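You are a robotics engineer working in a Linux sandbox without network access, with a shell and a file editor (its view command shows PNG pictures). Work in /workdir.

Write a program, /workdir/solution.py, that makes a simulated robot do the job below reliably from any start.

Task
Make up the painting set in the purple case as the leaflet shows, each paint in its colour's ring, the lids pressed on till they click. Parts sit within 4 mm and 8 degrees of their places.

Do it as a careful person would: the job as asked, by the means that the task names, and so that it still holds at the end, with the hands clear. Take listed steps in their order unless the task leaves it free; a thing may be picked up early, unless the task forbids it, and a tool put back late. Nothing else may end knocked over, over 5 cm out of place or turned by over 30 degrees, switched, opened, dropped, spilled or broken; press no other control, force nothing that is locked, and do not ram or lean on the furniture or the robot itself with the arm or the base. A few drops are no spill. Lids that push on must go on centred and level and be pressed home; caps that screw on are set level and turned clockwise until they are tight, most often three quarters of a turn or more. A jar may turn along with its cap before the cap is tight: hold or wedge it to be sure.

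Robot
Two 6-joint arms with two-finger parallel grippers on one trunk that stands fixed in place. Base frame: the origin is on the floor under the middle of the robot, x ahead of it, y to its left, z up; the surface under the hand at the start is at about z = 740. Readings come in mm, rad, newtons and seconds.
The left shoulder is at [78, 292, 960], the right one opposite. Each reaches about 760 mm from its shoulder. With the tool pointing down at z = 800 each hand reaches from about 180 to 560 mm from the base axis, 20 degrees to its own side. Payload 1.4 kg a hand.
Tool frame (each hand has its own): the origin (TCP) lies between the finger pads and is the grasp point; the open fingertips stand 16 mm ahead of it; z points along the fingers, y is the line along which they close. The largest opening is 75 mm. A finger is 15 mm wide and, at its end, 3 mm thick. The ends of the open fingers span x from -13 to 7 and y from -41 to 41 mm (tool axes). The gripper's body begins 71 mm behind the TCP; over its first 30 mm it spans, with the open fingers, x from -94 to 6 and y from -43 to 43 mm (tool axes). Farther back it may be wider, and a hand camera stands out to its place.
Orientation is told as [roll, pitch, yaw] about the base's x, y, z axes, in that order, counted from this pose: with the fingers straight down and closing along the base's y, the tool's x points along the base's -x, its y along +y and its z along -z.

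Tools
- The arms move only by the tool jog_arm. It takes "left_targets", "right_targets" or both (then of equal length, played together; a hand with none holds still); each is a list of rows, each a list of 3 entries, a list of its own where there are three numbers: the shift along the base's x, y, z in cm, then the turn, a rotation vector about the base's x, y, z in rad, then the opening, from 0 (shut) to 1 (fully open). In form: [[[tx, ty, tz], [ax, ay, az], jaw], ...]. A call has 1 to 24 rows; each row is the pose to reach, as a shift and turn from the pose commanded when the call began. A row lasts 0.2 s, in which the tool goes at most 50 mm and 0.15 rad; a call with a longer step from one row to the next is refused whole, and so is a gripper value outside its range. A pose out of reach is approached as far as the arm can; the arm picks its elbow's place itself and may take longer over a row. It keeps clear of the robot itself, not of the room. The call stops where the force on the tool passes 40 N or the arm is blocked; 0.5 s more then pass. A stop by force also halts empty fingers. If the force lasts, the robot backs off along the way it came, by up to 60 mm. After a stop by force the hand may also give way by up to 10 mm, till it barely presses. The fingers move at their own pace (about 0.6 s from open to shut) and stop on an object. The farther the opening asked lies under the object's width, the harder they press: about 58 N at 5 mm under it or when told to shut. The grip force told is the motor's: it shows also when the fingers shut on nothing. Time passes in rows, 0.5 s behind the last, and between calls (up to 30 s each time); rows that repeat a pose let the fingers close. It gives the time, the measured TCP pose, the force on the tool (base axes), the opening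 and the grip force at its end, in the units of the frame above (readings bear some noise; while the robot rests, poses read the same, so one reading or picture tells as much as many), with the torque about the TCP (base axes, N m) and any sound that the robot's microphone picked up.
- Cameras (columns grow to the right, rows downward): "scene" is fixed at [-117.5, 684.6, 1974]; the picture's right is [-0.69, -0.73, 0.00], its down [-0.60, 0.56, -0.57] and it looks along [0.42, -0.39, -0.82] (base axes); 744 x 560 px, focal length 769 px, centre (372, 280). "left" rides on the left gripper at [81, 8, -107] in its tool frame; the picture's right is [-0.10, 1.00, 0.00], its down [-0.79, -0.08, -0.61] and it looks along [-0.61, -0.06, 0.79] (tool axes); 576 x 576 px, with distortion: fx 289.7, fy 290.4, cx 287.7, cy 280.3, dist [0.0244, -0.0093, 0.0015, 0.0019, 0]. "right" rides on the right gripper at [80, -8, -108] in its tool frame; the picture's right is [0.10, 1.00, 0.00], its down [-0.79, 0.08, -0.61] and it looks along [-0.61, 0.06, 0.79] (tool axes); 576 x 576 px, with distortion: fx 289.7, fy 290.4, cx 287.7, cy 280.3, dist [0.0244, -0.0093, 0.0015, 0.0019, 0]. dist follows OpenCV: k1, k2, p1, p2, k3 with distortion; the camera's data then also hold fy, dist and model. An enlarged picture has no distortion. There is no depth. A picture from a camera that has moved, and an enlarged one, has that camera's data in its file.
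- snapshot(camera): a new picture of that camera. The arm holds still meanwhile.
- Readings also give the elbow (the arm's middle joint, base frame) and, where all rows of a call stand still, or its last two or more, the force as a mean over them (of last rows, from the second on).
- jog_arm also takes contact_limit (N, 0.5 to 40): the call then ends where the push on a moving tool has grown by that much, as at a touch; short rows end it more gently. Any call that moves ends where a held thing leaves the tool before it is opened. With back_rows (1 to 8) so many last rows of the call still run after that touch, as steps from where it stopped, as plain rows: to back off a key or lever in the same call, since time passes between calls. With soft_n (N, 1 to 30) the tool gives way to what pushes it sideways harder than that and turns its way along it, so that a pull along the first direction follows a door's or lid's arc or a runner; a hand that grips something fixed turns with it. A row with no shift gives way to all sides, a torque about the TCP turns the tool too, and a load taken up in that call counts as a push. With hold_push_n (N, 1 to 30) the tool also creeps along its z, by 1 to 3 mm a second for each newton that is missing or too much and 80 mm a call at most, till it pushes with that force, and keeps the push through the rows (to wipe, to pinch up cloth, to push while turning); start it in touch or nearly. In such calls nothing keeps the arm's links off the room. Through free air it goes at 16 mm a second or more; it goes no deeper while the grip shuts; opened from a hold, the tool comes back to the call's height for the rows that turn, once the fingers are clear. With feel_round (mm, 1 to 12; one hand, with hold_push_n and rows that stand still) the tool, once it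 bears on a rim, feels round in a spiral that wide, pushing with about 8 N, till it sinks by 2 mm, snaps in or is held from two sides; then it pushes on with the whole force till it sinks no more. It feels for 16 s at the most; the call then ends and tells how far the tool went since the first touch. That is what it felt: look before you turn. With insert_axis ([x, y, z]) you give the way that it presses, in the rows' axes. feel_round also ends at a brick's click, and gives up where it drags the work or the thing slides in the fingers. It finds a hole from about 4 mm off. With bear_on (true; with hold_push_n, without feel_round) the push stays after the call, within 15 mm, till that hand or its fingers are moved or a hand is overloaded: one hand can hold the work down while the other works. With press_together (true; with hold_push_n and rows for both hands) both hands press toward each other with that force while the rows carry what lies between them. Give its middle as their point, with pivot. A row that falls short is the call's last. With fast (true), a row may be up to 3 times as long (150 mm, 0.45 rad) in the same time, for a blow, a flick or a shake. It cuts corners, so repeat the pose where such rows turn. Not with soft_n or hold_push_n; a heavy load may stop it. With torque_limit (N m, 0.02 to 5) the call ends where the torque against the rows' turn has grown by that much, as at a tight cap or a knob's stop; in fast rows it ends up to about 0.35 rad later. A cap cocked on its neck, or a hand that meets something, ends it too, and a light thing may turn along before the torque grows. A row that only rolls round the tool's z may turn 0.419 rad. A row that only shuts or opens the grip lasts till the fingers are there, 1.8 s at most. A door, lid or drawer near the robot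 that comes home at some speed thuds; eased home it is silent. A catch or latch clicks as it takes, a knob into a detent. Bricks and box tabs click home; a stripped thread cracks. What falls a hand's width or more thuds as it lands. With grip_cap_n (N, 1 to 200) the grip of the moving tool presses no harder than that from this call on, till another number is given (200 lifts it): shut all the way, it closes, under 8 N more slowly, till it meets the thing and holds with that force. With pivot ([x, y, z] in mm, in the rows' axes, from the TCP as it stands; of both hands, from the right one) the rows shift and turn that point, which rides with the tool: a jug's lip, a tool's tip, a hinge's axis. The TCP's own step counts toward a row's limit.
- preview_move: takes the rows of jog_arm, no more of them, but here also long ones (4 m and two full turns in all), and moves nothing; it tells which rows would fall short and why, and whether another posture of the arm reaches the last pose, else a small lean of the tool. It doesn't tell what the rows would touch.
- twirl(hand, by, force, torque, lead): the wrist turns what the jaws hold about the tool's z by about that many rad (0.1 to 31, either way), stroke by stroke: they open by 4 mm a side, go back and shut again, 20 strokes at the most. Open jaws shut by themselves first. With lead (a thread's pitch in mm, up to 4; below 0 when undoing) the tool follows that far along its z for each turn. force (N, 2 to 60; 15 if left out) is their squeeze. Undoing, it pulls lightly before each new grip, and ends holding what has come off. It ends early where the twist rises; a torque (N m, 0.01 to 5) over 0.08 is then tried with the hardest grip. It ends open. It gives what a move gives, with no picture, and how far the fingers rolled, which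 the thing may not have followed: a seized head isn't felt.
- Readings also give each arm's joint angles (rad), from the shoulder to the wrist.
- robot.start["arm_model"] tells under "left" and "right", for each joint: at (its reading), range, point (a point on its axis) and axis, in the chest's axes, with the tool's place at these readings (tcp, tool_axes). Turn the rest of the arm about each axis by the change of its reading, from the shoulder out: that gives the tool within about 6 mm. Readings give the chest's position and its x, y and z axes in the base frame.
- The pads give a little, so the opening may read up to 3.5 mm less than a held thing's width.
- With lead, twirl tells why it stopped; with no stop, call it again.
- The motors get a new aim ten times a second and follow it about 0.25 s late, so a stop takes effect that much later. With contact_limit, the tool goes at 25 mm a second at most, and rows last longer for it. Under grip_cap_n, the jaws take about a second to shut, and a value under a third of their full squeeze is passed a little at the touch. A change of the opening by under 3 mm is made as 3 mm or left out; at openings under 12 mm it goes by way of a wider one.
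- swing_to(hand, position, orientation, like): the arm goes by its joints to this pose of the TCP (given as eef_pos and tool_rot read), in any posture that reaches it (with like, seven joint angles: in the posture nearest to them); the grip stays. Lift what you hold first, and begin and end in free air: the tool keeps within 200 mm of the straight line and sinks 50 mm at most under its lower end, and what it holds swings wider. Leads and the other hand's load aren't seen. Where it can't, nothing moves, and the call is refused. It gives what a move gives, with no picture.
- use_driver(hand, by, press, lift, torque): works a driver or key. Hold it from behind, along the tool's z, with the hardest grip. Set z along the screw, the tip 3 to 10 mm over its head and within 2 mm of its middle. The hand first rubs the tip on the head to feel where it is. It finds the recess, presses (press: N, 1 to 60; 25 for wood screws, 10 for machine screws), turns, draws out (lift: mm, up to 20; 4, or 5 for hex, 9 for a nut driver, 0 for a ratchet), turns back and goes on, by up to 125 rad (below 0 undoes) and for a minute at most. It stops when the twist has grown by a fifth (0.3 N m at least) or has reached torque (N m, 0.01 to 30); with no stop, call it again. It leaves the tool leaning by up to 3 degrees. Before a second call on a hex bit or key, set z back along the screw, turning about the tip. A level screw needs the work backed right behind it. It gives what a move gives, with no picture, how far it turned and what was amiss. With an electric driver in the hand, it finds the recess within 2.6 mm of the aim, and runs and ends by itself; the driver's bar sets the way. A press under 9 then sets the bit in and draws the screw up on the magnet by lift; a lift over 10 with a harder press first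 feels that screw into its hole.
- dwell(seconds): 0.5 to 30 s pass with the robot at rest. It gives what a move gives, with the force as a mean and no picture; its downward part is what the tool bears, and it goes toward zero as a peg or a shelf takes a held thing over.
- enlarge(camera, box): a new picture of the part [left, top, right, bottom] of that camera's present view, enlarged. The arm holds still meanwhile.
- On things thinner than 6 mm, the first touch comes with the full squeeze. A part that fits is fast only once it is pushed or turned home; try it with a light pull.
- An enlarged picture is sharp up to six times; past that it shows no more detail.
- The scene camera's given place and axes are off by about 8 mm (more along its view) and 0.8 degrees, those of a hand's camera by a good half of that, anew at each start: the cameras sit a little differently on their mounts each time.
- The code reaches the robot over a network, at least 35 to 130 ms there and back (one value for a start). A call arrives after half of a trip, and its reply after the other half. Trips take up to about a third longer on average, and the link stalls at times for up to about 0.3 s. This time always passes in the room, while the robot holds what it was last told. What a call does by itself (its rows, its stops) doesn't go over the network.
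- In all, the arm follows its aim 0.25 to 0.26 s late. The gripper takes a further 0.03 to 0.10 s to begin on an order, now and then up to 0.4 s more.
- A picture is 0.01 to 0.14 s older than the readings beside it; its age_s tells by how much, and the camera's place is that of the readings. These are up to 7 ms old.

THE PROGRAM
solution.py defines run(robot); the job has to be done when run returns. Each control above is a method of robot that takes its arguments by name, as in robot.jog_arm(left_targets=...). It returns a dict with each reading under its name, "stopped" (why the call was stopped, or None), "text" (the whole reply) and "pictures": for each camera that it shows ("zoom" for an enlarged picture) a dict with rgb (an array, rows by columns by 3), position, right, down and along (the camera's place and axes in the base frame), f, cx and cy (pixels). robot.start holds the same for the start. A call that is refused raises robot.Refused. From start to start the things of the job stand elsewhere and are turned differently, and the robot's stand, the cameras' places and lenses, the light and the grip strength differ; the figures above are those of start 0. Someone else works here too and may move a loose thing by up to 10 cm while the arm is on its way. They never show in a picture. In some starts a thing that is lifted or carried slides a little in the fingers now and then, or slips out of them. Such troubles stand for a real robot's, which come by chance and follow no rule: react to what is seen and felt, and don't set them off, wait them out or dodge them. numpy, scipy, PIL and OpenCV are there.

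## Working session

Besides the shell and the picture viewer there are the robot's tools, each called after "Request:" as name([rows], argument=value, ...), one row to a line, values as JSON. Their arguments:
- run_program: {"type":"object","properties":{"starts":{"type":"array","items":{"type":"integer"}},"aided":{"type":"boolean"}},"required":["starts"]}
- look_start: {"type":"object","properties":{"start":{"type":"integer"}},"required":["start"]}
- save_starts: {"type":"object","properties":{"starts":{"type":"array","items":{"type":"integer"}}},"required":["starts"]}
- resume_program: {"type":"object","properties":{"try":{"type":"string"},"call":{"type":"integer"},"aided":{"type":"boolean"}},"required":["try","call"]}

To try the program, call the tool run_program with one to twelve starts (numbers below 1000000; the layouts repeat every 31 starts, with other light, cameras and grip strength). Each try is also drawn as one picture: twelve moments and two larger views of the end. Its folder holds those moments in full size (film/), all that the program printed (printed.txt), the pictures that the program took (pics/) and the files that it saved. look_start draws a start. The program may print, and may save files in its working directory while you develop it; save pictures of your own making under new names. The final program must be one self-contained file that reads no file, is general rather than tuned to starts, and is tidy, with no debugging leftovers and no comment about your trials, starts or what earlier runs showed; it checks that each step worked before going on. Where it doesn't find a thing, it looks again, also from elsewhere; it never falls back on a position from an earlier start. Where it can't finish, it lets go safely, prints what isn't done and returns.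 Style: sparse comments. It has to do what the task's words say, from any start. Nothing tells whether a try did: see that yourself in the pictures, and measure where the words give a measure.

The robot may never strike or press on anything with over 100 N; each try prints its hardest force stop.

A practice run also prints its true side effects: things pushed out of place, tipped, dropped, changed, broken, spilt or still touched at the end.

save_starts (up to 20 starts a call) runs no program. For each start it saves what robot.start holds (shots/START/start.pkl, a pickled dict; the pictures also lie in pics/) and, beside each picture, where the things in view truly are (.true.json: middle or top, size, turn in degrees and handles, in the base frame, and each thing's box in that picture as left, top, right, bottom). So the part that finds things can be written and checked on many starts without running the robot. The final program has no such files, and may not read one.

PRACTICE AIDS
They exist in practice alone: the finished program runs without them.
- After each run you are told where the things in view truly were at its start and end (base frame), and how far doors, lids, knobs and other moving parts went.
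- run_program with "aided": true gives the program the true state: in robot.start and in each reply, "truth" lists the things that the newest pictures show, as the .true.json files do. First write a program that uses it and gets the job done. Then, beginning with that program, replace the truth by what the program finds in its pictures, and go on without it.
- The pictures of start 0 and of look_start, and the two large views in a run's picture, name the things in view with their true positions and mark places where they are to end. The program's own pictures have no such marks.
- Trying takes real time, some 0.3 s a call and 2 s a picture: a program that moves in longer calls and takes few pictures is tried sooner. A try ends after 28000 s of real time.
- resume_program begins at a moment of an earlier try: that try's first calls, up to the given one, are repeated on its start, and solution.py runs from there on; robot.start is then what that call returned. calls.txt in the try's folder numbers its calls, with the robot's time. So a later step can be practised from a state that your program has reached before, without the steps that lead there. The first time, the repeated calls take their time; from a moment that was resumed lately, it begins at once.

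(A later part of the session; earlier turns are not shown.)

```bash
cd /workdir && cat src/35_gripper.py src/36_parts.py
```

```text
# A finger's corners in the tool frame, with y counted outward from its pad.
FINGER_BACK = np.array([[5.7, 2.7, 16.0], [5.7, 7.0, -10.5], [5.7, 24.3, -51.5]])
FINGER_PAD = np.array([[5.3, 0.2, 16.5], [-6.5, 0.1, 16.2], [-18.5, 0.1, 2.5], [-46, 1.9, -27.5]])


def on_finger(P, side, opening):
    return (np.asarray(P, float) + [0, opening / 2, 0]) * [1, side, 1]


def along_line(corners, step):
    s = np.r_[0, np.cumsum(norm(np.diff(corners, axis=0)))]
    t = np.linspace(0, s[-1], int(s[-1] / step) + 2)
    return vec(*[np.interp(t, s, c) for c in corners.T])


def hide_gripper(view, mount, margin):
    view.hidden[:] = 0
    grow = margin * view.f / 130
    tip = np.r_[FINGER_BACK[:2], FINGER_PAD[:3]]
    base = np.r_[FINGER_BACK[1:], FINGER_PAD[2:], [[5.7, 28, -64], [-70, 2, -58], [5.7, 0, -64]]]
    for side in (-1, 1):
        for P in (tip, base):
            view.hide(view.project(mount, on_finger(P, side, view.opening)), grow)
    view.hide(view.project(mount, [[x, y, z] for y in (-66, 66) for x, z in ((6, -53), (10, -125))]), grow)


def align_fingers(view, mount, reaches):
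    """Fits the camera's pose in the tool frame to the fingers' outlines; gives it and its information matrix."""
    parts = []
    for side in (-1, 1):
        for line, inward in ((FINGER_BACK, (0, -1, 0)), (FINGER_PAD, (0, 1, 0)),
                             (np.array([[5.5, 0.9, 16.4], [5.5, 1.9, 16.4]]), (0, 0, -1))):
            P = on_finger(along_line(line, 1.5 if len(line) > 2 else 0.2), side, view.opening)
            P = P[1:-1][(P[1:-1, 2] > -40) & (P[1:-1, 0] > -36)]
            parts.append((P, unit(np.gradient(P, axis=0)), np.tile(np.multiply(inward, [1, side, 1]), (len(P), 1))))
    P, along, inward = [np.concatenate(p) for p in zip(*parts)]
    first, H = mount, None
    for reach in reaches:
        u, n = view.normals(mount, P, along, inward)
        offset, strength, _, behind = scan(view, u, n, reach, lambda c: -np.minimum(c.max(2), 4.7))
        ok = (strength > 0.2) & (abs(chroma(behind)).max(1) < 0.2)
        if ok.sum() < 40:
            return first, None
        g = view.slopes(mount, P[ok], n[ok])
        x, H, r = robust_step(-np.c_[g, np.cross(P[ok] - mount[:3, 3], g)], offset[ok], stiffness(4, 0.4),
                              between(mount, first), max(0.5, reach / 5))
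        mount = nudged(mount, x)
    return mount, H / 6 if (abs(r) < 1).sum() > 0.45 * len(P) else None


def hide_arm(view, cam, frames):
    ball = np.r_[np.eye(3), -np.eye(3), unit(np.indices((2, 2, 2)).reshape(3, -1).T - 0.5)]
    joints = list(frames[:5, :3, 3]) + list(apply(frames[5], [[-44, 0, -70], [0, 0, -20]]))
    for A, B in zip(joints, joints[1:]):
        P = np.r_[A + 55 * ball, B + 55 * ball]
        if ((P - cam[:3, 3]) @ cam[:3, 2]).min() > 30:
            view.hide(view.project(cam, P))


def hand_points(mount):
    """Points on the hand's outside, and for each the way it goes along y as the fingers open."""
    finger = [along_line(line, step) for line, step in (
        (np.r_[FINGER_BACK, [[5.7, 28, -64]]], 6), (np.array([[5.7, 0, 16.3], [5.7, 0, -40]]), 8),
        (np.array([[5.7, 2.7, 16.3], [-7, 2.7, 16.3], [-19, 5, 2.5], [-72, 20, -56]]), 6),
        (np.array([[5.7, 0, 16.3], [-7, 0, 16.3], [-19, 0, 2.5], [-72, 2, -56]]), 8))]
    finger = np.concatenate(finger)
    body = [along_line(np.array([[x, -45, z], [x, 45, z]]), 15) for x, z in ((7, -56), (7, -100), (-94, -71))]
    body.append(np.array([[-85, y, z] for y in (-35, 35) for z in (-120, -180, -240)]))
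    camera = [apply(mount, along_line(np.array([[-14, -10, z], [14, -10, z]]), 7)) for z in (1, -10, -22)]
    camera.append(apply(mount, [[x, 12, z] for x in (-14, 14) for z in (1, -22)]))
    fixed = np.concatenate(body + camera)
    return (np.r_[finger, finger * [1, -1, 1], fixed],
            np.r_[np.ones(len(finger)), -np.ones(len(finger)), np.zeros(len(fixed))])


class Upright:
    """A part with upright walls, in its own frame: z from its foot, turned as it lies in the case."""
    GRID = 0.25

    def __init__(self, name, rim, height, rounding, symmetry, colour="white"):
        self.name, self.height, self.rounding, self.symmetry, self.colour = name, height, rounding, symmetry, colour
        self.spin = 0 if symmetry else 2
        self.rim = resample(rim, 1.5)
        self.out = outward(self.rim)
        self.radius = norm(self.rim).max()
        self.layers = [("wall", lifted(self.rim, z)) for z in np.linspace(0, height - rounding / 2, 7)]
        self.layers.append(("white", self.layers[-1][1]))
        inside = np.zeros((320, 320), np.uint8)
        cv2.fillPoly(inside, [np.round((rim / self.GRID + 159.5) * 16).astype(np.int32)], 1, shift=4)
        self.depth = cv2.distanceTransform(inside, cv2.DIST_L2, 5) * self.GRID

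    def blocks(self, P, eye):
        """Whether the lines of sight through the points P pass through the part."""
        z = np.linspace(0.1, self.height - 0.1, 40)
        d = P - eye
        d[:, 2] = np.minimum(d[:, 2], -0.05 * norm(d[:, :2]))
        xy = P[:, None, :2] + d[:, None, :2] * ((z - P[:, 2:]) / d[:, 2:])[..., None]
        inset = self.rounding - np.sqrt(self.rounding ** 2 - np.maximum(z - self.height + self.rounding, 0) ** 2)
        return (sample(self.depth, xy / self.GRID + 159.5) > inset + 0.3).any(1)

    def edges(self, eye):
        """The outline as seen from eye: points, tangents, inward directions and the colours inside."""
        N = lifted(self.out, 0)
        along, r = np.cross(UP, N), self.rounding
        centre = lifted(self.rim, self.height - r) - r * N
        ray = unit(centre - eye)
        away = (ray * N).sum(1)
        top = unit(N * abs(ray[:, 2:]) + UP * abs(away)[:, None])
        near = away < 0
        P = np.where(near[:, None], lifted(self.rim, 0), centre + r * top)
        N = np.where(near[:, None], unit(N - UP), top)
        grazing = np.flatnonzero(near != np.roll(near, 1))
        for z in np.arange(2, self.height - r, 1.5):
            P = np.r_[P, lifted(self.rim[grazing], z)]
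            N, along = np.r_[N, lifted(self.out[grazing], 0)], np.r_[along, np.tile(UP, (len(grazing), 1))]
        free = ~self.blocks(P + 0.6 * N, eye)
        return P[free], along[free], -N[free], np.zeros((free.sum(), 3))

    def creases(self, eye):
        return self.edges(eye)[:2]


class Pot(Upright):
    LABEL, NECK, MOUTH, PAINT = 0.9, 21.0, 13.33, 27.7

    def __init__(self, colour):
        super().__init__(colour, circle(15, 96), 30.0, 1.6, 0, colour)
        hue = "red" if colour == "pink" else colour
        self.layers = [(hue if z < self.NECK else "wall", lifted(self.rim, z)) for z in (0, 7, 14, 20, 21, 25, 30)]
        self.layers += [("white", lifted(self.rim, 30)), (hue, lifted(circle(12.8), 29.3))]

    def edges(self, eye):
        P, along, inward, tints = super().edges(eye)
        P[:, 2] = np.maximum(P[:, 2], self.LABEL)
        tints[P[:, 2] < self.NECK] = TINT[self.colour]
        N = lifted(circle(1, 56), 0)
        facing = (N * unit(eye * [1, 1, 0])).sum(1)
        band = (facing > 0.3) & (norm(eye[:2]) > 0.2 * eye[2])
        mouth = N * self.MOUTH + UP * np.where(facing > 0, 30, self.PAINT)[:, None]
        steep = eye[2] - 30 > np.where(facing > 0, 0.1, 0.6) * norm(eye[:2])
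        more = np.r_[(N * 15 + UP * self.NECK)[band], mouth[steep]]
        around = np.cross(UP, unit(more * [1, 1, 0]))
        into = np.where(more[:, 2:] == self.NECK, -UP, np.cross(UP, around))
        return (np.r_[P, more], np.r_[along, around], np.r_[inward, into],
                np.r_[tints, np.tile(TINT[self.colour], (len(more), 1))])

    def creases(self, eye):
        P, along = turned_lines(eye, 15, (self.LABEL, self.NECK, 29), ((14.1, 30), (self.MOUTH, 30)))
        paint = lifted(circle(self.MOUTH, 72), self.PAINT)
        paint = paint[norm((paint + (eye - paint) * (30 - self.PAINT) / max(eye[2] - self.PAINT, 1))[:, :2]) < self.MOUTH - 0.5]
        return np.r_[P, paint], np.r_[along, unit(np.cross(UP, paint))]


class Lid(Upright):
    def __init__(self):
        super().__init__("lid", circle(17.5, 96), 11.7, 1.3, 0)


def turned_lines(eye, radius, levels, on_top):
    """The lines on a round part that show from eye, as points and tangents."""
    N = lifted(circle(1, 72), 0)
    near = N[N @ unit(eye * [1, 1, 0]) > 0.35]
    rings = [near * radius + z * UP for z in levels] + [N * r + z * UP for r, z in on_top if eye[2] > z + 8]
    P = np.concatenate(rings)
    turn_off = np.arccos(min(radius / norm(eye[:2]), 1))
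    z = np.arange(levels[0] + 1, levels[-1], 1.0)
    sides = np.concatenate([radius * rz(a) @ unit(eye * [1, 1, 0]) + z[:, None] * UP for a in (turn_off, -turn_off)])
    return np.r_[P, sides], np.r_[unit(np.cross(UP, P)), np.tile(UP, (len(sides), 1))]


class Brush:
    """Lies along y with its bristles ahead."""
    name, symmetry, spin, height, radius = "brush", 1, 1, 10.0, 63.0
    END, FERRULE, BRISTLES, TIP, BLUNT = -62.5, 25.0, 43.0, 62.5, 3.7
    AXIS = np.array([0.0, 1.0, 0.0])

    def __init__(self):
        self.rim = resample(np.array([[5, self.END], [5, self.TIP], [-5, self.TIP], [-5, self.END]]), 2.5)
        self.out = outward(self.rim)
        spans = (("red", self.END, self.FERRULE), ("grey", self.FERRULE, self.BRISTLES), ("tan", self.BRISTLES, 60))
        self.layers = [(hue, np.array([[w, a, z], [w, b, z], [-w, b, z], [-w, a, z]]))
                       for w, z in ((3.5, 1.5), (5, 5), (3.5, 8.5)) for hue, a, b in spans]

    def ring(self, eye, y, radius, side):
        """The half of a ring round the brush that faces eye, or with side -1 the other: points and tangents."""
        N = np.insert(circle(1, 40), 1, 0, axis=1)
        N = N[side * N @ unit((eye - [0, 0, 5]) * [1, 0, 1]) > 0.4]
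        return radius * N + [0, y, 5], np.cross(N, self.AXIS)

    def edges(self, eye):
        y = np.arange(self.END + 3, self.FERRULE - 1, 2.0)
        centre = vec(0, np.r_[y, y], 5)
        N = unit(np.cross(centre - eye, self.AXIS)) * np.repeat([1, -1], len(y))[:, None]
        collar, end = self.ring(eye, self.FERRULE, 5, 1), self.ring(eye, self.END, self.BLUNT, np.sign(eye[1] - self.END))
        P, along = np.r_[centre + 5 * N, collar[0], end[0]], np.r_[np.tile(self.AXIS, (len(N), 1)), collar[1], end[1]]
        inward = np.r_[-N, np.tile(-self.AXIS, (len(collar[0]), 1)), np.tile(self.AXIS, (len(end[0]), 1))]
        return P, along, inward, np.tile(TINT["handle"], (len(P), 1))

    def creases(self, eye):
        return [np.r_[a, b] for a, b in zip(self.edges(eye), self.ring(eye, self.BRISTLES, 5, 1))]

    def head_shows(self, view, cam, T):
        """How much the ferrule and the bristles stand out from what lies beside them; middling where hidden."""
        centre = apply(T, vec(0, np.arange(self.FERRULE + 3, self.TIP - 6), 5))
        aside = 8 * unit(np.cross(centre - cam[:3, 3], T[:3, 1]))
        u = view.project(cam, np.array([centre, centre + aside, centre - aside]))
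        logs = sample(view.log, u)
        return np.where(view.shows(u).all(0), norm(logs[1:] - logs[0]).min(0).clip(0, 0.4), 0.15).mean()

    def right_way_round(self, view, cam, T):
        other = T @ flat(0, self.END + self.FERRULE, np.pi, 0)
        return other if self.head_shows(view, cam, other) > self.head_shows(view, cam, T) + 0.05 else T


class Sunk:
    """A part of which only what stands above a level shows."""

    def __init__(self, model, depth):
        self.whole, self.depth, self.name, self.spin, self.height = model, depth, model.name, model.spin, model.height

    def edges(self, eye):
        return self.above(self.whole.edges(eye))

    def creases(self, eye):
        return self.above(self.whole.creases(eye))

    def above(self, lines):
        return [a[lines[0][:, 2] > self.depth] for a in lines]


def shrunk(P, by):
    P = resample(P, 0.5)
    Q = P - by * outward(P)
    return Q[norm(Q[:, None] - P).min(1) > by - 0.03]


MODELS = {name: Upright(name, shrunk(outline(POCKETS[name]), 1.0), height, rounding, symmetry)
          for name, height, rounding, symmetry in (("star", 16.7, 2.4, 5), ("butterfly", 16.1, 2.0, 1),
                                                   ("daisy", 16.1, 2.7, 6), ("frog", 16.7, 2.0, 1),
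                                                   ("heart", 18.4, 1.8, 1), ("paw", 15.9, 1.7, 1))}
MODELS.update({colour: Pot(colour) for colour in PAINTS})
MODELS.update(lid=Lid(), brush=Brush())


def off_white(logs, white):
    d = logs - white
    return np.hypot(greenness(d), 0.25 * (d[..., 0] - d[..., 2]))


def hue_maps(logs, white):
    """For each hue, from -1 to 1, how much the pixels look like it."""
    c, light = chroma(logs - white), (logs - white).mean(-1)
    plain = (0.085 - off_white(logs, white)) / 0.04
    maps = {"white": np.minimum(plain, (light + 0.95) / 0.15), "grey": plain + 0.5,
            "tan": np.minimum((c[..., 0] - c[..., 2] - 0.12) / 0.1, (c[..., 0] - c[..., 1] + 0.02) / 0.03)}
    maps["wall"] = np.maximum(maps["white"], np.minimum(maps["tan"], (0.6 - c[..., 0] + c[..., 2]) / 0.1).clip(-1, 0.5))
    for hue, tint, least in (("red", "handle", 0.2), ("yellow", "yellow", 0.6), ("green", "green", 0.33),
                             ("blue", "blue", 0.3)):
        amount = c @ unit(TINT[tint])
        maps[hue] = np.minimum((amount - least) / 0.08, (amount / (norm(c) + 1e-6) - 0.82) / 0.06)
    return {hue: m.clip(-1, 1).astype(np.float32) for hue, m in maps.items()}


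def match(view, cam, spot, choices, span):
    """Slides silhouettes over the picture round a spot. Gives (score, model, pose), the best first."""
    middle = np.r_[spot[:2], spot[2] + 8]
    centre, scale = view.project(cam, middle), view.f / max((middle - cam[:3, 3]) @ cam[:3, 2], 30)
    half = int(max(model.radius for model, _ in choices) * 1.25 + 14)
    steps = np.arange(-half - span, half + span + 1)
    u = centre + scale * vec(*np.meshgrid(steps, steps))
    shown = view.shows(u)
    maps = {hue: m * shown for hue, m in hue_maps(sample(view.log, u), view.white).items()}
    found = []
    for model, yaw in choices:
        T = flat(*spot[:2], yaw, spot[2])
        hues = sorted({hue for hue, _ in model.layers})
        drawn = np.zeros((2 * half + 1, 2 * half + 1), np.uint8)
        for hue, P in model.layers:
            corners = ((view.project(cam, apply(T, P)) - centre) / scale + half).clip(-999, 999)
            cv2.fillPoly(drawn, [np.round(corners * 8).astype(np.int32)], hues.index(hue) + 1, shift=3)
        score = sum(cv2.matchTemplate(maps[hue], (drawn == i + 1).astype(np.float32), cv2.TM_CCORR)
                    for i, hue in enumerate(hues))
        _, best, _, at = cv2.minMaxLoc(score)
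        T[:2, 3] = view.ground(cam, centre + scale * (np.array(at) - span), middle[2])[:2]
        found.append((best, model, T))
    return sorted(found, key=lambda f: -f[0])


class Fit:
    """A part's pose fitted to its edges in a picture, with the share of the visible edge that agrees."""

    def __init__(self, view, cam, model, guess, prior, reaches=(4, 2.5, 1.5, 1), start=None):
        self.model, self.pose = model, guess if start is None else start
        self.share, self.shown, self.crisp = 0.0, 0.0, 0.0
        self.points = np.zeros((0, 2))  # dev
        scale = view.f / max((guess[:3, 3] - cam[:3, 3]) @ cam[:3, 2], 30)
        axis = np.r_[0, 0, 0, guess[:3, model.spin]] * bool(model.spin)
        self.guess, self.prior, self.unspun = guess, prior, 1e6 * np.outer(axis, axis)
        prior = prior + self.unspun
        for reach in reaches:
            eye = inv(self.pose) @ cam
            P, along, inward, tints = model.edges(eye[:3, 3])
            u, n = view.normals(eye, P, along, inward)
            shown = view.shows(u) & view.shows(u - 3 * n)
            if shown.sum() < 12:
                self.share = 0.0
                return
            P, u, n, tints = apply(self.pose, P[shown]), u[shown], n[shown], tints[shown]
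            pixels = max(round(reach * scale), 3)
            offset, strength, _, _ = scan(view, u, n, pixels, lambda c: self.likeness(c, tints, view.white))
            ok = (strength > 0.025) & view.shows(u + (offset[:, None] - 2) * n)
            g = view.slopes(cam, P[ok], n[ok])
            x, _, r = robust_step(np.c_[g, np.cross(P[ok] - self.pose[:3, 3], g)], offset[ok], prior,
                                  between(self.pose, guess), max(0.6, 0.25 * scale, pixels / 5))
            self.pose = nudged(self.pose, x)
            self.share = np.exp(-0.5 * (r / max(0.8, 0.45 * scale)) ** 2).sum() / len(u)
            self.shown = shown.mean()
            self.points = u[ok] + offset[ok, None] * n[ok]  # dev

    def sharpen(self, view, cam, prior=None):
        """Moves the pose onto the sharpest lines nearby, trying several distances from the camera.

        The height of a figure's top is fitted too, as its relief shows in the outline."""
        prior = np.pad((self.prior if prior is None else prior) + self.unspun, (0, 1))
        prior[6, 6], x = 1.5 if self.model.name in FIGURES else 1e4, np.zeros(7)
        for ranges in ((0, -1.5, 1.5, -3, 3, -5, 5), (0,)):
            eye, middle = inv(self.pose) @ cam, apply(self.pose, UP * self.model.height / 2)
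            scale = view.f / ((middle - cam[:3, 3]) @ cam[:3, 2])
            P, along = self.model.creases(eye[:3, 3])
            u, n = view.normals(eye, P, along, along)
            shown = view.shows(u)
            if shown.sum() < 12:
                return self
            top, P, u, n = P[shown, 2] > self.model.height / 2, apply(self.pose, P[shown]), u[shown], n[shown]
            offsets, weights = ridges(view, u, n, max(1.1 * scale, 3))
            g = view.slopes(cam, P, n)
            J = np.c_[g, np.cross(P - self.pose[:3, 3], g), top * (g @ self.pose[:3, 2])]
            pull, tries, taller = np.r_[between(self.pose, self.guess), 0], [], x[6]
            for further in ranges:
                x = np.r_[further * unit(middle - cam[:3, 3]), 0, 0, 0, taller]
                for spread in np.maximum(scale * np.array([0.22, 0.15, 0.1, 0.07, 0.07, 0.07]), 0.5):
                    near = weights * np.exp(-0.5 * ((offsets - (J @ x)[:, None]) / spread) ** 2)
                    w = near / (near.sum(1, keepdims=True) + 0.15) / (2 * spread) ** 2
                    x = np.linalg.solve(J.T @ (J * w.sum(1)[:, None]) + prior, J.T @ (w * offsets).sum(1) + prior @ pull)
                tries.append((np.log1p(near.sum(1) / 0.15).sum() / 4 - 0.5 * (x - pull) @ prior @ (x - pull), x))
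            x = max(tries, key=lambda t: t[0])[1]
            self.pose = nudged(self.pose, x[:6])
            self.crisp = (weights * np.exp(-0.5 * ((offsets - (J @ x)[:, None]) / max(0.2 * scale, 0.7)) ** 2)).max(1).mean()
        return self

    @staticmethod
    def likeness(logs, tints, white):
        pale = 0.3 * np.minimum((logs - white).mean(-1) + 0.7, 0) - np.minimum(off_white(logs, white), 0.3)
        coloured = 0.4 * ((logs - white) * unit(tints)[:, None]).sum(-1)
        return np.where(tints.any(1)[:, None], coloured, pale)


LYING = stiffness([15, 15, 3], [1.5, 1.5, 15])
ASKEW = stiffness([15, 15, 4], [9, 9, 15])
FAR_OFF = stiffness([15, 15, 0.1], [0.5, 0.5, 15])


def paint_of(view, cam, T):
    """Tells red from pink by the deepest colour, as glare pales the paint."""
    side = 15 * unit((cam[:3, 3] - T[:3, 3]) * [1, 1, 0])
    depth = 0
    for P in (lifted(circle(7, 12), 28), np.array([rz(a) @ side + z * UP for a in (-0.5, 0, 0.5) for z in (8, 12, 16)])):
        u = view.project(cam, T[:3, 3] + P)
        logs = sample(view.log, u[None])[0]
        depth = max(depth, np.median((logs[:, 0] - logs[:, 1]) * view.shows(u)))
    return "red" if depth > 0.92 else "pink"


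def best_fit(view, cam, spot, choices, span, prior, tries=4):
    view = view.about(cam, spot, 70)
    fits, found = [], match(view, cam, spot, choices, span)
    for score, model, T in found:
        if score < max(60, 0.7 * found[0][0]) or len(fits) == tries:
            break
        period = 2 * np.pi / max(model.symmetry, 1)
        if not any(f.model is model and abs(wrap(yaw_of(f.pose) - yaw_of(T), period)) < 16 * DEG for f in fits):
            fits.append(Fit(view, cam, model, T, prior))
            fits[-1].merit = fits[-1].share + 0.5 * score / found[0][0]
    best = max(fits, key=lambda f: f.merit, default=None)
    if best is None or best.share < 0.6 or best.shown < 0.5:
        return None
    if best.model.name in ("red", "pink"):
        best.model = MODELS[paint_of(view, cam, best.pose)]
    if best.model.name == "brush":
        best.pose = best.model.right_way_round(view, cam, best.pose)
    return best


def turns_of(model):
    period = 360 / model.symmetry if model.symmetry else 1
    return [(model, a * DEG) for a in np.arange(0, period, 12)]


UPRIGHTS = [c for name, model in MODELS.items() if name not in ("pink", "brush") for c in turns_of(model)]


def detect(view, cam, low, high, skip, fit_at):
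    """All the parts that show between two corners of the table, but for spots that `skip` turns down."""
    step = 2.0
    logs, shown, P = view.plan_view(cam, TABLE + 14, low, high, step)
    maps = {hue: np.where(shown, m, -1).astype(np.float32) for hue, m in hue_maps(logs, view.white).items()}
    reach = norm(vec(*np.mgrid[-30:31, -30:31])) * step
    disc, ring = [m.astype(np.float32) / m.sum() for m in (reach <= 11, abs(reach - 52) < 8)]
    thing = cv2.filter2D(np.max([maps[hue] for hue in ("white", "red", "yellow", "green", "blue")], 0), -1, disc)
    bare = shown & (table_green(logs) | (logs.mean(-1) < view.light - 0.8))
    thing[cv2.filter2D(bare.astype(np.float32), -1, ring) < 0.25 * cv2.filter2D(shown.astype(np.float32), -1, ring)] = -1
    thing = cv2.GaussianBlur(thing, (0, 0), 3)
    fits = []
    for _ in range(40):
        i = np.unravel_index(thing.argmax(), thing.shape)
        if thing[i] < 0.25:
            break
        fit = None if skip(P[i]) else fit_at(view, P[i][:2], UPRIGHTS, 16)
        thing[norm(P - P[i]) < 22] = -1
        if fit and not any(norm(f.pose[:2, 3] - fit.pose[:2, 3]) < 20 for f in fits):
            fits.append(fit)
            thing[norm(P[..., :2] - fit.pose[:2, 3]) < fit.model.radius + 6] = -1
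    count, labels = cv2.connectedComponents((maps["red"] > 0).astype(np.uint8))
    for label in range(1, count):
        points = P[labels == label]
        if 80 < len(points) < 600 and not skip(points.mean(0)):
            middle, (w, h), angle = cv2.minAreaRect(points[:, :2].astype(np.float32))
            if max(w, h) > 50 and min(w, h) < 35:
                yaw = angle * DEG + (w > h) * np.pi / 2
                fits.append(fit_at(view, np.array(middle), [(MODELS["brush"], yaw + a) for a in (0, np.pi)], 35))
    return [f for f in fits if f]
```

```bash
cd /workdir && cat src/40_arm.py src/50_rig.py
```

```text
LOW = np.array([-2.58, -1.53, 0.27, -1.53, 0.06, -2.05])
HIGH = np.array([3.0, 2.05, 3.05, 1.53, 3.08, 2.05])
TOOL = np.array([44.0, 0.0, 166.3])
PARKED = np.array([-1.75, -0.5, 2.0, 1.5, np.pi / 2, 0.0])
STRAIGHT, FOLD = np.arctan2(60, 245), np.array([0, -0.489, 1, -0.511, 0, 0])
FLEX = np.array([0.0, 0.036, 0.023, 0.64, 1.25, 0.0]) * DEG
# The box that carries the arms, and balls (x, y, z, radius) that cover the open left hand; the first two are its fingers.
PLATFORM = np.array([[-76.0, -440, 795], [162, 440, 860]])
BALLS = np.array([(-3, 32, 1, 20), (-3, -32, 1, 20), (0, 47, -47, 19), (0, -47, -47, 19), (-79, 47, -66, 22),
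                  (-79, -47, -66, 22), (-38, 23, -57, 39), (-38, -23, -57, 39), (89, 10, -123, 16), (-30, 9, -172, 46)])


def root(hand):
    return np.array([60.0, 300.0 * SIDE[hand], 960.0])


def links(hand, q):
    s = SIDE[hand]
    steps = [pose(root(hand), rz(-s * q[..., 0])), pose((20, 0, 0), ry(q[..., 1])), pose((0, 0, 264), ry(q[..., 2])),
             pose((-60, 0, 245), ry(q[..., 3])), pose((0, 0, 74), rx(-s * (q[..., 4] - np.pi / 2))),
             pose(R=rz(-s * q[..., 5])) @ pose(TOOL)]
    for i in range(1, 6):
        steps[i] = steps[i - 1] @ steps[i]
    return steps


def forward(hand, q):
    return links(hand, q)[-1]


def inverse(hand, T):
    """Joint angles for tool poses, and by how many mm the stretched arm would overreach them."""
    s, R = SIDE[hand], T[..., :3, :3]
    w = T[..., :3, 3] - R @ TOOL - root(hand)
    azimuth = np.arctan2(w[..., 1], w[..., 0])
    M = rz(-azimuth) @ R
    pitch, side = np.arctan2(M[..., 0, 2], M[..., 2, 2]) % (2 * np.pi), -np.arcsin(M[..., 1, 2].clip(-1, 1))
    N = rx(-side) @ ry(-pitch) @ M
    u, v = norm(w[..., :2]) - 20 - 74 * np.sin(pitch), w[..., 2] - 74 * np.cos(pitch)
    upper, fore = 264.0, np.hypot(60, 245)
    bend = np.arccos(((u * u + v * v - upper ** 2 - fore ** 2) / (2 * upper * fore)).clip(-1, 1))
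    q2 = np.arctan2(u, v) - np.arctan2(fore * np.sin(bend), upper + fore * np.cos(bend))
    q3 = bend + STRAIGHT
    q = vec(-s * azimuth, q2, q3, pitch - q2 - q3, np.pi / 2 - s * side, -s * np.arctan2(N[..., 1, 0], N[..., 0, 0]))
    return q, upper + fore - np.hypot(u, v)


def flex(hand, q):
    """How far the links' weight bends each joint beyond its reading."""
    L = links(hand, q)
    joints = [T[..., :3, 3] for T in L]
    middles = [(A + B) / 2 for A, B in zip(joints[1:4], joints[2:5])]
    middles += [(L[4] @ [0, 0, 20, 1])[..., :3], (L[5] @ [-39, 0, -96, 1])[..., :3]]
    bent = np.zeros(q.shape)
    for j in range(1, 5):
        lever = sum(w * (p - joints[j]) for p, w in zip(middles[j - 1:], (11.8, 9.8, 4.4, 3.9, 5.9)[j - 1:]))
        axis = -SIDE[hand] * L[j][..., :3, 0] if j == 4 else L[j][..., :3, 1]
        bent[..., j] = (np.cross(lever, -UP) * axis).sum(-1) / 1000 * FLEX[j]
    return bent


def crowding(hand, T, opening):
    """By how many mm a read tool pose must go forward for the hand to clear the platform and the arm's column."""
    P = apply(T, BALLS[:, :3] * [1, SIDE[hand], 1])
    shut = SIDE[hand] * (37.5 - np.maximum(opening, 50) / 2)[..., None] * T[..., :3, 1]
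    P[..., :2, :] -= np.stack([shut, -shut], -2)
    x, y, z = np.moveaxis(P, -1, 0)
    r, (_, _, low), (front, half, top) = BALLS[:, 3], *PLATFORM

    def ahead(radius, aside):
        return np.sqrt((radius ** 2 - aside ** 2).clip(0)) - 5 * (aside - radius).clip(0)

    platform = front + ahead(r, np.hypot((abs(y) - half).clip(0), np.maximum(z - top, low - z).clip(0)))
    column = root(hand)[0] + ahead(r + 64, np.hypot(abs(y) - 300, (z - root(hand)[2]).clip(0)))
    return (np.maximum(platform, column) - x).max(-1).clip(0)


def behind_platform(eye, rays):
    t = [(corner + way * 6 - eye) / rays for corner, way in zip(PLATFORM, (-1, 1))]
    return np.minimum(*t).max(-1).clip(0) < np.maximum(*t).min(-1)


def attitude(heading, tilt=0.0, lean=0.0):
    """The tool's axes: facing `heading`, the closing line leaning, the fingers tilted forward about it."""
    return rz(heading) @ rx(lean) @ ry(-tilt) @ DOWN


def polar(hand, T):
    """A tool pose as radius, azimuth, height, heading off the azimuth, tilt and lean of the closing line."""
    d, R = T[:3, 3] - root(hand), T[:3, :3] @ DOWN
    azimuth, heading = np.arctan2(d[1], d[0]), np.arctan2(-R[0, 1], R[1, 1])
    return np.array([norm(d[:2]), azimuth, T[2, 3], wrap(heading - azimuth), np.arctan2(R[2, 0], R[2, 2]),
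                     np.arcsin(R[2, 1])])


def from_polar(hand, c):
    r, azimuth, z, heading, tilt, lean = np.moveaxis(c, -1, 0)
    p = vec(r * np.cos(azimuth) + root(hand)[0], r * np.sin(azimuth) + root(hand)[1], z)
    return pose(p, attitude(azimuth + heading, tilt, lean))


def sweep(hand, A, B, n):
    """Poses from A to B, straight but for keeping off the arm's base; what is level at both ends stays level."""
    c = np.linspace(polar(hand, A), polar(hand, B), n)
    d = np.linspace(A[:2, 3], B[:2, 3], n) - root(hand)[:2]
    c[:, 0], c[:, 1] = np.maximum(norm(d), min(c[0, 0], c[-1, 0], 400)), np.arctan2(d[:, 1], d[:, 0])
    return from_polar(hand, c)


class Calibration:
    """A Kalman filter for the arms' true joint zeros, bases and camera mounts, the scene camera and the case."""
    PART = {"left": slice(0, 17), "right": slice(17, 34), "scene": slice(34, 40), "case": slice(40, 43)}

    def __init__(self, mounts):
        self.mounts = mounts
        arm = np.r_[np.array([1.8, 0.6, 0.8, 3, 2.5, 2.5]) * DEG, 24, 22, 3, 0.25 * DEG, 0.35 * DEG,
                    [4.5] * 3, [0.4 * DEG] * 3]
        self.cov = np.diag(np.r_[arm, arm, [12.0] * 3, [1.0 * DEG] * 3, 0, 0, 0] ** 2)
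        self.x = np.zeros(43)
        self.x[[1, 18]], self.x[[10, 27]] = 0.65 * DEG, -1.0 * DEG

    def of(self, name, x=None):
        return (self.x if x is None else x)[self.PART[name]]

    def base(self, hand, x=None):
        return nudged(pose(root(hand)), np.r_[self.of(hand, x)[6:11], 0]) @ pose(-root(hand))

    def offsets(self, hand, q, x=None):
        return self.of(hand, x)[:6] + flex(hand, q)

    def shortfall(self, hand, q, x=None):
        """The reach, in mm, that the nearly straight arm lacks; it goes with the wrist's offset."""
        return abs(209 * self.of(hand, x)[3] * np.cos(q[..., 0]) + 2.5)

    def tool(self, hand, q, x=None):
        q = q + self.offsets(hand, q, x)
        bend = q[..., 2] - STRAIGHT
        truly = np.sqrt(bend ** 2 + (self.shortfall(hand, q, x) / 129) ** 2 / (bend ** 2 + 0.0155))
        return self.base(hand, x) @ forward(hand, q + (truly - bend)[..., None] * FOLD)

    def joints(self, hand, T):
        """Joint readings for true tool poses, and how many mm of reach are left there."""
        q, spare = inverse(hand, inv(self.base(hand)) @ T)
        short, truly = self.shortfall(hand, q), q[..., 2] - STRAIGHT
        u = np.maximum(truly ** 2 + 0.0155, short / 64.5)
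        bend = np.sqrt(np.maximum((u + np.sqrt((u ** 2 - (short / 64.5) ** 2).clip(0))) / 2 - 0.0155, 0.0144))
        q = q + (bend - truly)[..., None] * FOLD
        return q - self.offsets(hand, q), spare - np.maximum(short - 1, 1)

    def mount(self, hand, x=None):
        return nudged(self.mounts[hand], self.of(hand, x)[11:])

    def camera(self, view, x=None):
        if view.name == "scene":
            return nudged(view.given, self.of("scene", x))
        read = view.given @ inv(self.mounts[view.name])
        return self.tool(view.name, view.q, x) @ inv(forward(view.name, view.q)) @ read @ self.mount(view.name, x)

    def case(self, x=None):
        return flat(*self.of("case", x))

    def loosen_case(self, mm):
        self.cov[40:, 40:] += np.diag([mm, mm, mm / 120]) ** 2

    def learn(self, name, predict, seen, information, noise):
        """Takes in a seen pose; gives how many spreads it lay off the prediction."""
        cov = np.linalg.inv(information + stiffness(100, 30)) + np.linalg.inv(noise)
        x = self.x
        for _ in range(3):
            T = predict(x)
            J = np.zeros((6, len(x)))
            for i in np.r_[self.PART[name], self.PART["case"]]:
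                J[:, i] = between(T, predict(x + 1e-5 * (np.arange(len(x)) == i))) / 1e-5
            off = between(T, seen) + J @ (x - self.x)
            S = J @ self.cov @ J.T + cov
            surprise = np.sqrt(off @ np.linalg.solve(S, off) / 6)
            gain = self.cov @ J.T @ np.linalg.inv(S + cov * max(surprise ** 2 / 4 - 1, 0))
            x = self.x + gain @ off
        self.x, self.cov = x, self.cov - gain @ J @ self.cov
        self.cov = (self.cov + self.cov.T) / 2
        return surprise


class Setback(Exception):
    """A step did not turn out as planned."""


class Refusal(Setback):
    pass


class Rig:
    """Moves the arms and takes pictures in true, calibrated coordinates.

    The joints are soft: they stop short of their aim by LAG, and a force is made by aiming past the pose.
    Each joint is brought to a fine pose from one known side, from SLACK away."""
    LAG = np.array([2.8, 8.0, 3.0, 2.0, 3.5, 3.0]) / 1000
    SLACK = np.array([14.0, 26.0, 18.0, 18.0, 14.0, 14.0]) / 1000
    CREEP = np.array([1, 0.6, 0.35, 0.17, 0.05, 0])
    GIVE = 1 / np.array([80.0, 75.0, 80.0, 10.0, 10.0, 10.0]) + FLEX

    def __init__(self, robot):
        self.robot, self.pictures, self.clicks = robot, robot.start["pictures"], 0
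        self.take(robot.start)
        self.aim, self.jaw = dict(self.read), dict.fromkeys(SIDE, 75.0)
        self.white = {name: View(picture).white for name, picture in self.pictures.items()}
        self.cal = Calibration({hand: inv(self.read[hand]) @ given_pose(self.pictures[hand]) for hand in SIDE})
        self.way, self.miss = np.ones(6), np.zeros(6)

    def take(self, state):
        self.state = state
        turns = {hand: Rotation.from_euler("xyz", state[hand + "_tool_rot"]).as_matrix() for hand in SIDE}
        self.read = {hand: pose(state[hand + "_eef_pos"], turns[hand] @ DOWN) for hand in SIDE}

    def order(self, control, arguments):
        try:
            self.take(control(**arguments))
        except self.robot.Refused as refusal:
            raise Refusal(f"a move was refused: {refusal}")
        self.clicks += "snap" in self.state["text"]
        return self.state["stopped"]

    def settle(self, hand, stop=None):
        """Takes the aim back to where the arm stands, as a move that was cut short leaves it unknown."""
        self.aim[hand] = self.read[hand]
        with contextlib.suppress(Refusal):
            self.order(self.robot.swing_to, self.posture(hand, inverse(hand, self.aim[hand])[0]))
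        if stop:
            raise Setback(stop)

    def q(self, hand):
        return np.delete(self.state[hand + "_joint angles"], 2)

    def opening(self, hand):
        return self.state[hand + "_opening"]

    def tool(self, hand):
        q = self.q(hand)
        return self.cal.tool(hand, q) @ inv(forward(hand, q)) @ self.read[hand]

    def sent(self, hand):
        return inverse(hand, self.aim[hand])[0]

    def joints(self, hand, T, least=0.3):
        """Joint angles for tool poses, drawn in to keep `least` mm of reach and the wrist's range, and off the trunk."""
        q, spare = self.cal.joints(hand, T)
        inward = unit((root(hand) - T[..., :3, 3]) * [1, 1, 0])
        ahead = crowding(hand, forward(hand, q), self.opening(hand))
        shift = inward * (least - spare).clip(0)[..., None] + vec(ahead, 0, 0)
        for _ in range(8):
            q = self.cal.joints(hand, pose(shift) @ T)[0]
            shift = shift + inward * 130 * (q[..., 3:4] - HIGH[3]).clip(0)
        return q.clip(LOW, HIGH)

    @staticmethod
    def posture(hand, q):
        T = forward(hand, q)
        return dict(hand=hand, position=T[:3, 3].tolist(), like=np.insert(q, 2, 0).tolist(),
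                    orientation=Rotation.from_matrix(T[:3, :3] @ DOWN).as_euler("xyz").tolist())

    def go(self, hand, q):
        """Goes to a posture through free air, row by row where a swing is refused."""
        try:
            stop = self.order(self.robot.swing_to, self.posture(hand, q))
        except Refusal:
            note("SWING REFUSED")  # dev
            return self.play(hand, np.linspace(self.sent(hand), q, 16))
        self.aim[hand] = forward(hand, q)
        if stop:
            self.settle(hand, stop)

    def play(self, hand, rows, jaws=None, **options):
        """Goes through rows of joint angles."""
        jaws = np.broadcast_to(self.jaw[hand] if jaws is None else jaws, len(rows)).clip(0, 75)
        todo = list(zip(forward(hand, np.clip(rows, LOW, HIGH)), jaws))
        while todo:
            first, aim, targets = self.aim[hand], self.aim[hand], []
            while todo and len(targets) < 24 and norm(between(first, aim)[3:]) < 2.3:
                x, self.jaw[hand] = between(aim, todo[0][0]), todo[0][1]
                steps = int(max(norm(x[:3]) / 49.5, norm(x[3:]) / 0.145)) + 1
                aim, todo = nudged(aim, x / steps), todo[steps == 1:]
                x = between(first, aim)
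                targets.append([(x[:3] / 10).tolist(), x[3:].tolist(), float(self.jaw[hand] / 75)])
            stop = self.order(self.robot.jog_arm, {hand + "_targets": targets, **options})
            self.aim[hand] = aim
            if stop or "out of reach" in self.state["text"]:
                note("STOP" if stop else "OUT OF REACH", self.state["text"][-200:])  # dev
                self.settle(hand, stop)

    def route(self, hand, stations, step):
        """Rows from the present command through true tool poses, eased in and out at each."""
        rows, share = [self.sent(hand)], np.linspace(0, 1, 41)
        stations = [self.tool(hand)] + list(stations)
        room = [np.clip(self.cal.joints(hand, T)[1], 0.3, 12) for T in stations]
        room[1:-1] = np.maximum(room[1:-1], min(room[0], room[-1]) + 2)
        for A, B, ends in zip(stations, stations[1:], zip(room, room[1:])):
            q = self.joints(hand, sweep(hand, A, B, len(share)), np.interp(share, (0, 1), ends))
            lead = np.where((len(rows) == 1) & (abs(q[20] - q[0]) > 0.005), np.sign(q[20] - q[0]) * self.LAG, rows[-1] - q[0])
            q = (q + (1 - share[:, None]) ** 2 * lead).clip(LOW, HIGH)
            dense = forward(hand, q)
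            moves = np.array([between(S, T) for S, T in zip(dense, dense[1:])])
            cost = np.max([norm(moves[:, :3]) / step, norm(moves[:, 3:]) / 0.14, abs(np.diff(q, axis=0)).max(1) / 0.18], 0)
            cost = np.r_[0, np.cumsum(cost + 1e-6)]
            k = np.arange(int(cost[-1] + 2.2)) + 0.5
            marks = np.cumsum(np.minimum(np.minimum(k, k[::-1]) / 2.2, 1))
            rows += list(vec(*[np.interp(marks / marks[-1] * cost[-1], cost, c) for c in q.T]))
        return np.array(rows[1:])

    def move(self, hand, *stations, jaw=None, step=45.0, rest=0):
        rows = self.route(hand, stations, step)
        self.play(hand, np.r_[rows, np.tile(rows[-1], (rest, 1))], jaw)

    def arrive(self, hand, *stations, jaw=None, step=45.0):
        """Creeps onto the last pose from the sides that a descent from there keeps; gives whether it got there."""
        q = self.joints(hand, raised(stations[-1], np.array([0, -10])))
        self.way = np.where(q[1] - q[0] < -0.002, -1, 1)
        rows = self.route(hand, stations, step)
        blend = np.linspace(0, 1, min(len(rows), 4) + 1)[1:, None]
        rows[-len(blend):] += blend * self.way * (self.LAG - self.SLACK)
        self.play(hand, np.r_[rows, q[0] + self.way * (self.LAG - self.SLACK * self.CREEP[:, None])], jaw)
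        off = between(self.tool(hand), self.cal.tool(hand, q[0]))
        self.miss = off.clip(-8, 8) * [0.7, 0.7, 0.7, 0, 0, 0]
        return norm(off[:3]) < 15

    def descent(self, hand, T, top):
        """Rows that come straight down onto T from `top` mm above it, after `arrive`."""
        heights = np.r_[top + np.array([0, 0, -0.5, -1.5, -3]), np.linspace(top - 5, 2, max(int(top / 9), 1) + 1), 0.5, 0]
        fade = np.r_[1, self.CREEP, np.zeros(len(heights))][:len(heights), None]
        return self.joints(hand, raised(nudged(T, self.miss), heights)) + self.way * (self.LAG - self.SLACK * fade)

    def led(self, rows):
        """Rows that go on from a descent, each joint led by its lag in the way that it turns."""
        way, out = self.way, []
        for before, q in zip(rows, rows[1:]):
            way = np.where(abs(q - before) > 0.002, np.sign(q - before), way)
            out.append(q + way * self.LAG)
        return np.array(out)

    def push(self, hand, q, point, force):
        """The change of aim that makes a point of the tool bear on things with this force, in N."""
        q = q[..., None, :]
        lever = (forward(hand, q + 1e-4 * np.eye(6)) - forward(hand, q)) @ np.r_[point, 1] / 0.1
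        return self.GIVE * (lever[..., :3] @ force[..., None])[..., 0]

    def grip(self, hand, force):
        """Shuts the fingers with the aim taken back to where the arm stands, as their motion frees its joints."""
        self.play(hand, [inverse(hand, self.read[hand])[0]] * 2, [self.jaw[hand], 0], grip_cap_n=force)

    def look(self, name, box=None):
        height, width = self.pictures[name]["rgb"].shape[:2]
        reply = self.robot.enlarge(camera=name, box=[float(b) for b in (box or (0, 0, width, height))])
        view = View(reply["pictures"]["zoom"], name, self.white[name])
        self.white[name] = view.white
        if name == "scene":
            for hand in SIDE:
                hide_arm(view, self.cal.camera(view), self.cal.base(hand) @ np.array(links(hand, self.q(hand))))
        else:
            view.q, view.opening = self.q(name), self.opening(name)
            self.read[name] = view.given @ inv(self.cal.mounts[name])
            hide_gripper(view, self.cal.mount(name), 1.5)
        cam = self.cal.camera(view)
        view.hidden |= behind_platform(cam[:3, 3], view.rays(cam, vec(*np.meshgrid(*map(np.arange, view.size)))))
        return view

    def look_at(self, name, points):
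        """An enlarged picture that takes in these points."""
        p = self.pictures[name]
        cam = nudged(given_pose(p), self.cal.of("scene")) if name == "scene" else \
            self.tool(name) @ self.cal.mount(name)
        v = apply(inv(cam), points)
        size = np.array(p["rgb"].shape[1::-1])
        u = (p["f"] * v[:, :2] / np.maximum(v[:, 2:], 1) + [p["cx"], p["cy"]]).clip(0, size)
        half = size / 2 * max((np.ptp(u, axis=0) / size).max(), 1 / 6)
        middle = ((u.max(0) + u.min(0)) / 2).clip(half, size - half)
        return self.look(name, [*(middle - half), *(middle + half)])
```

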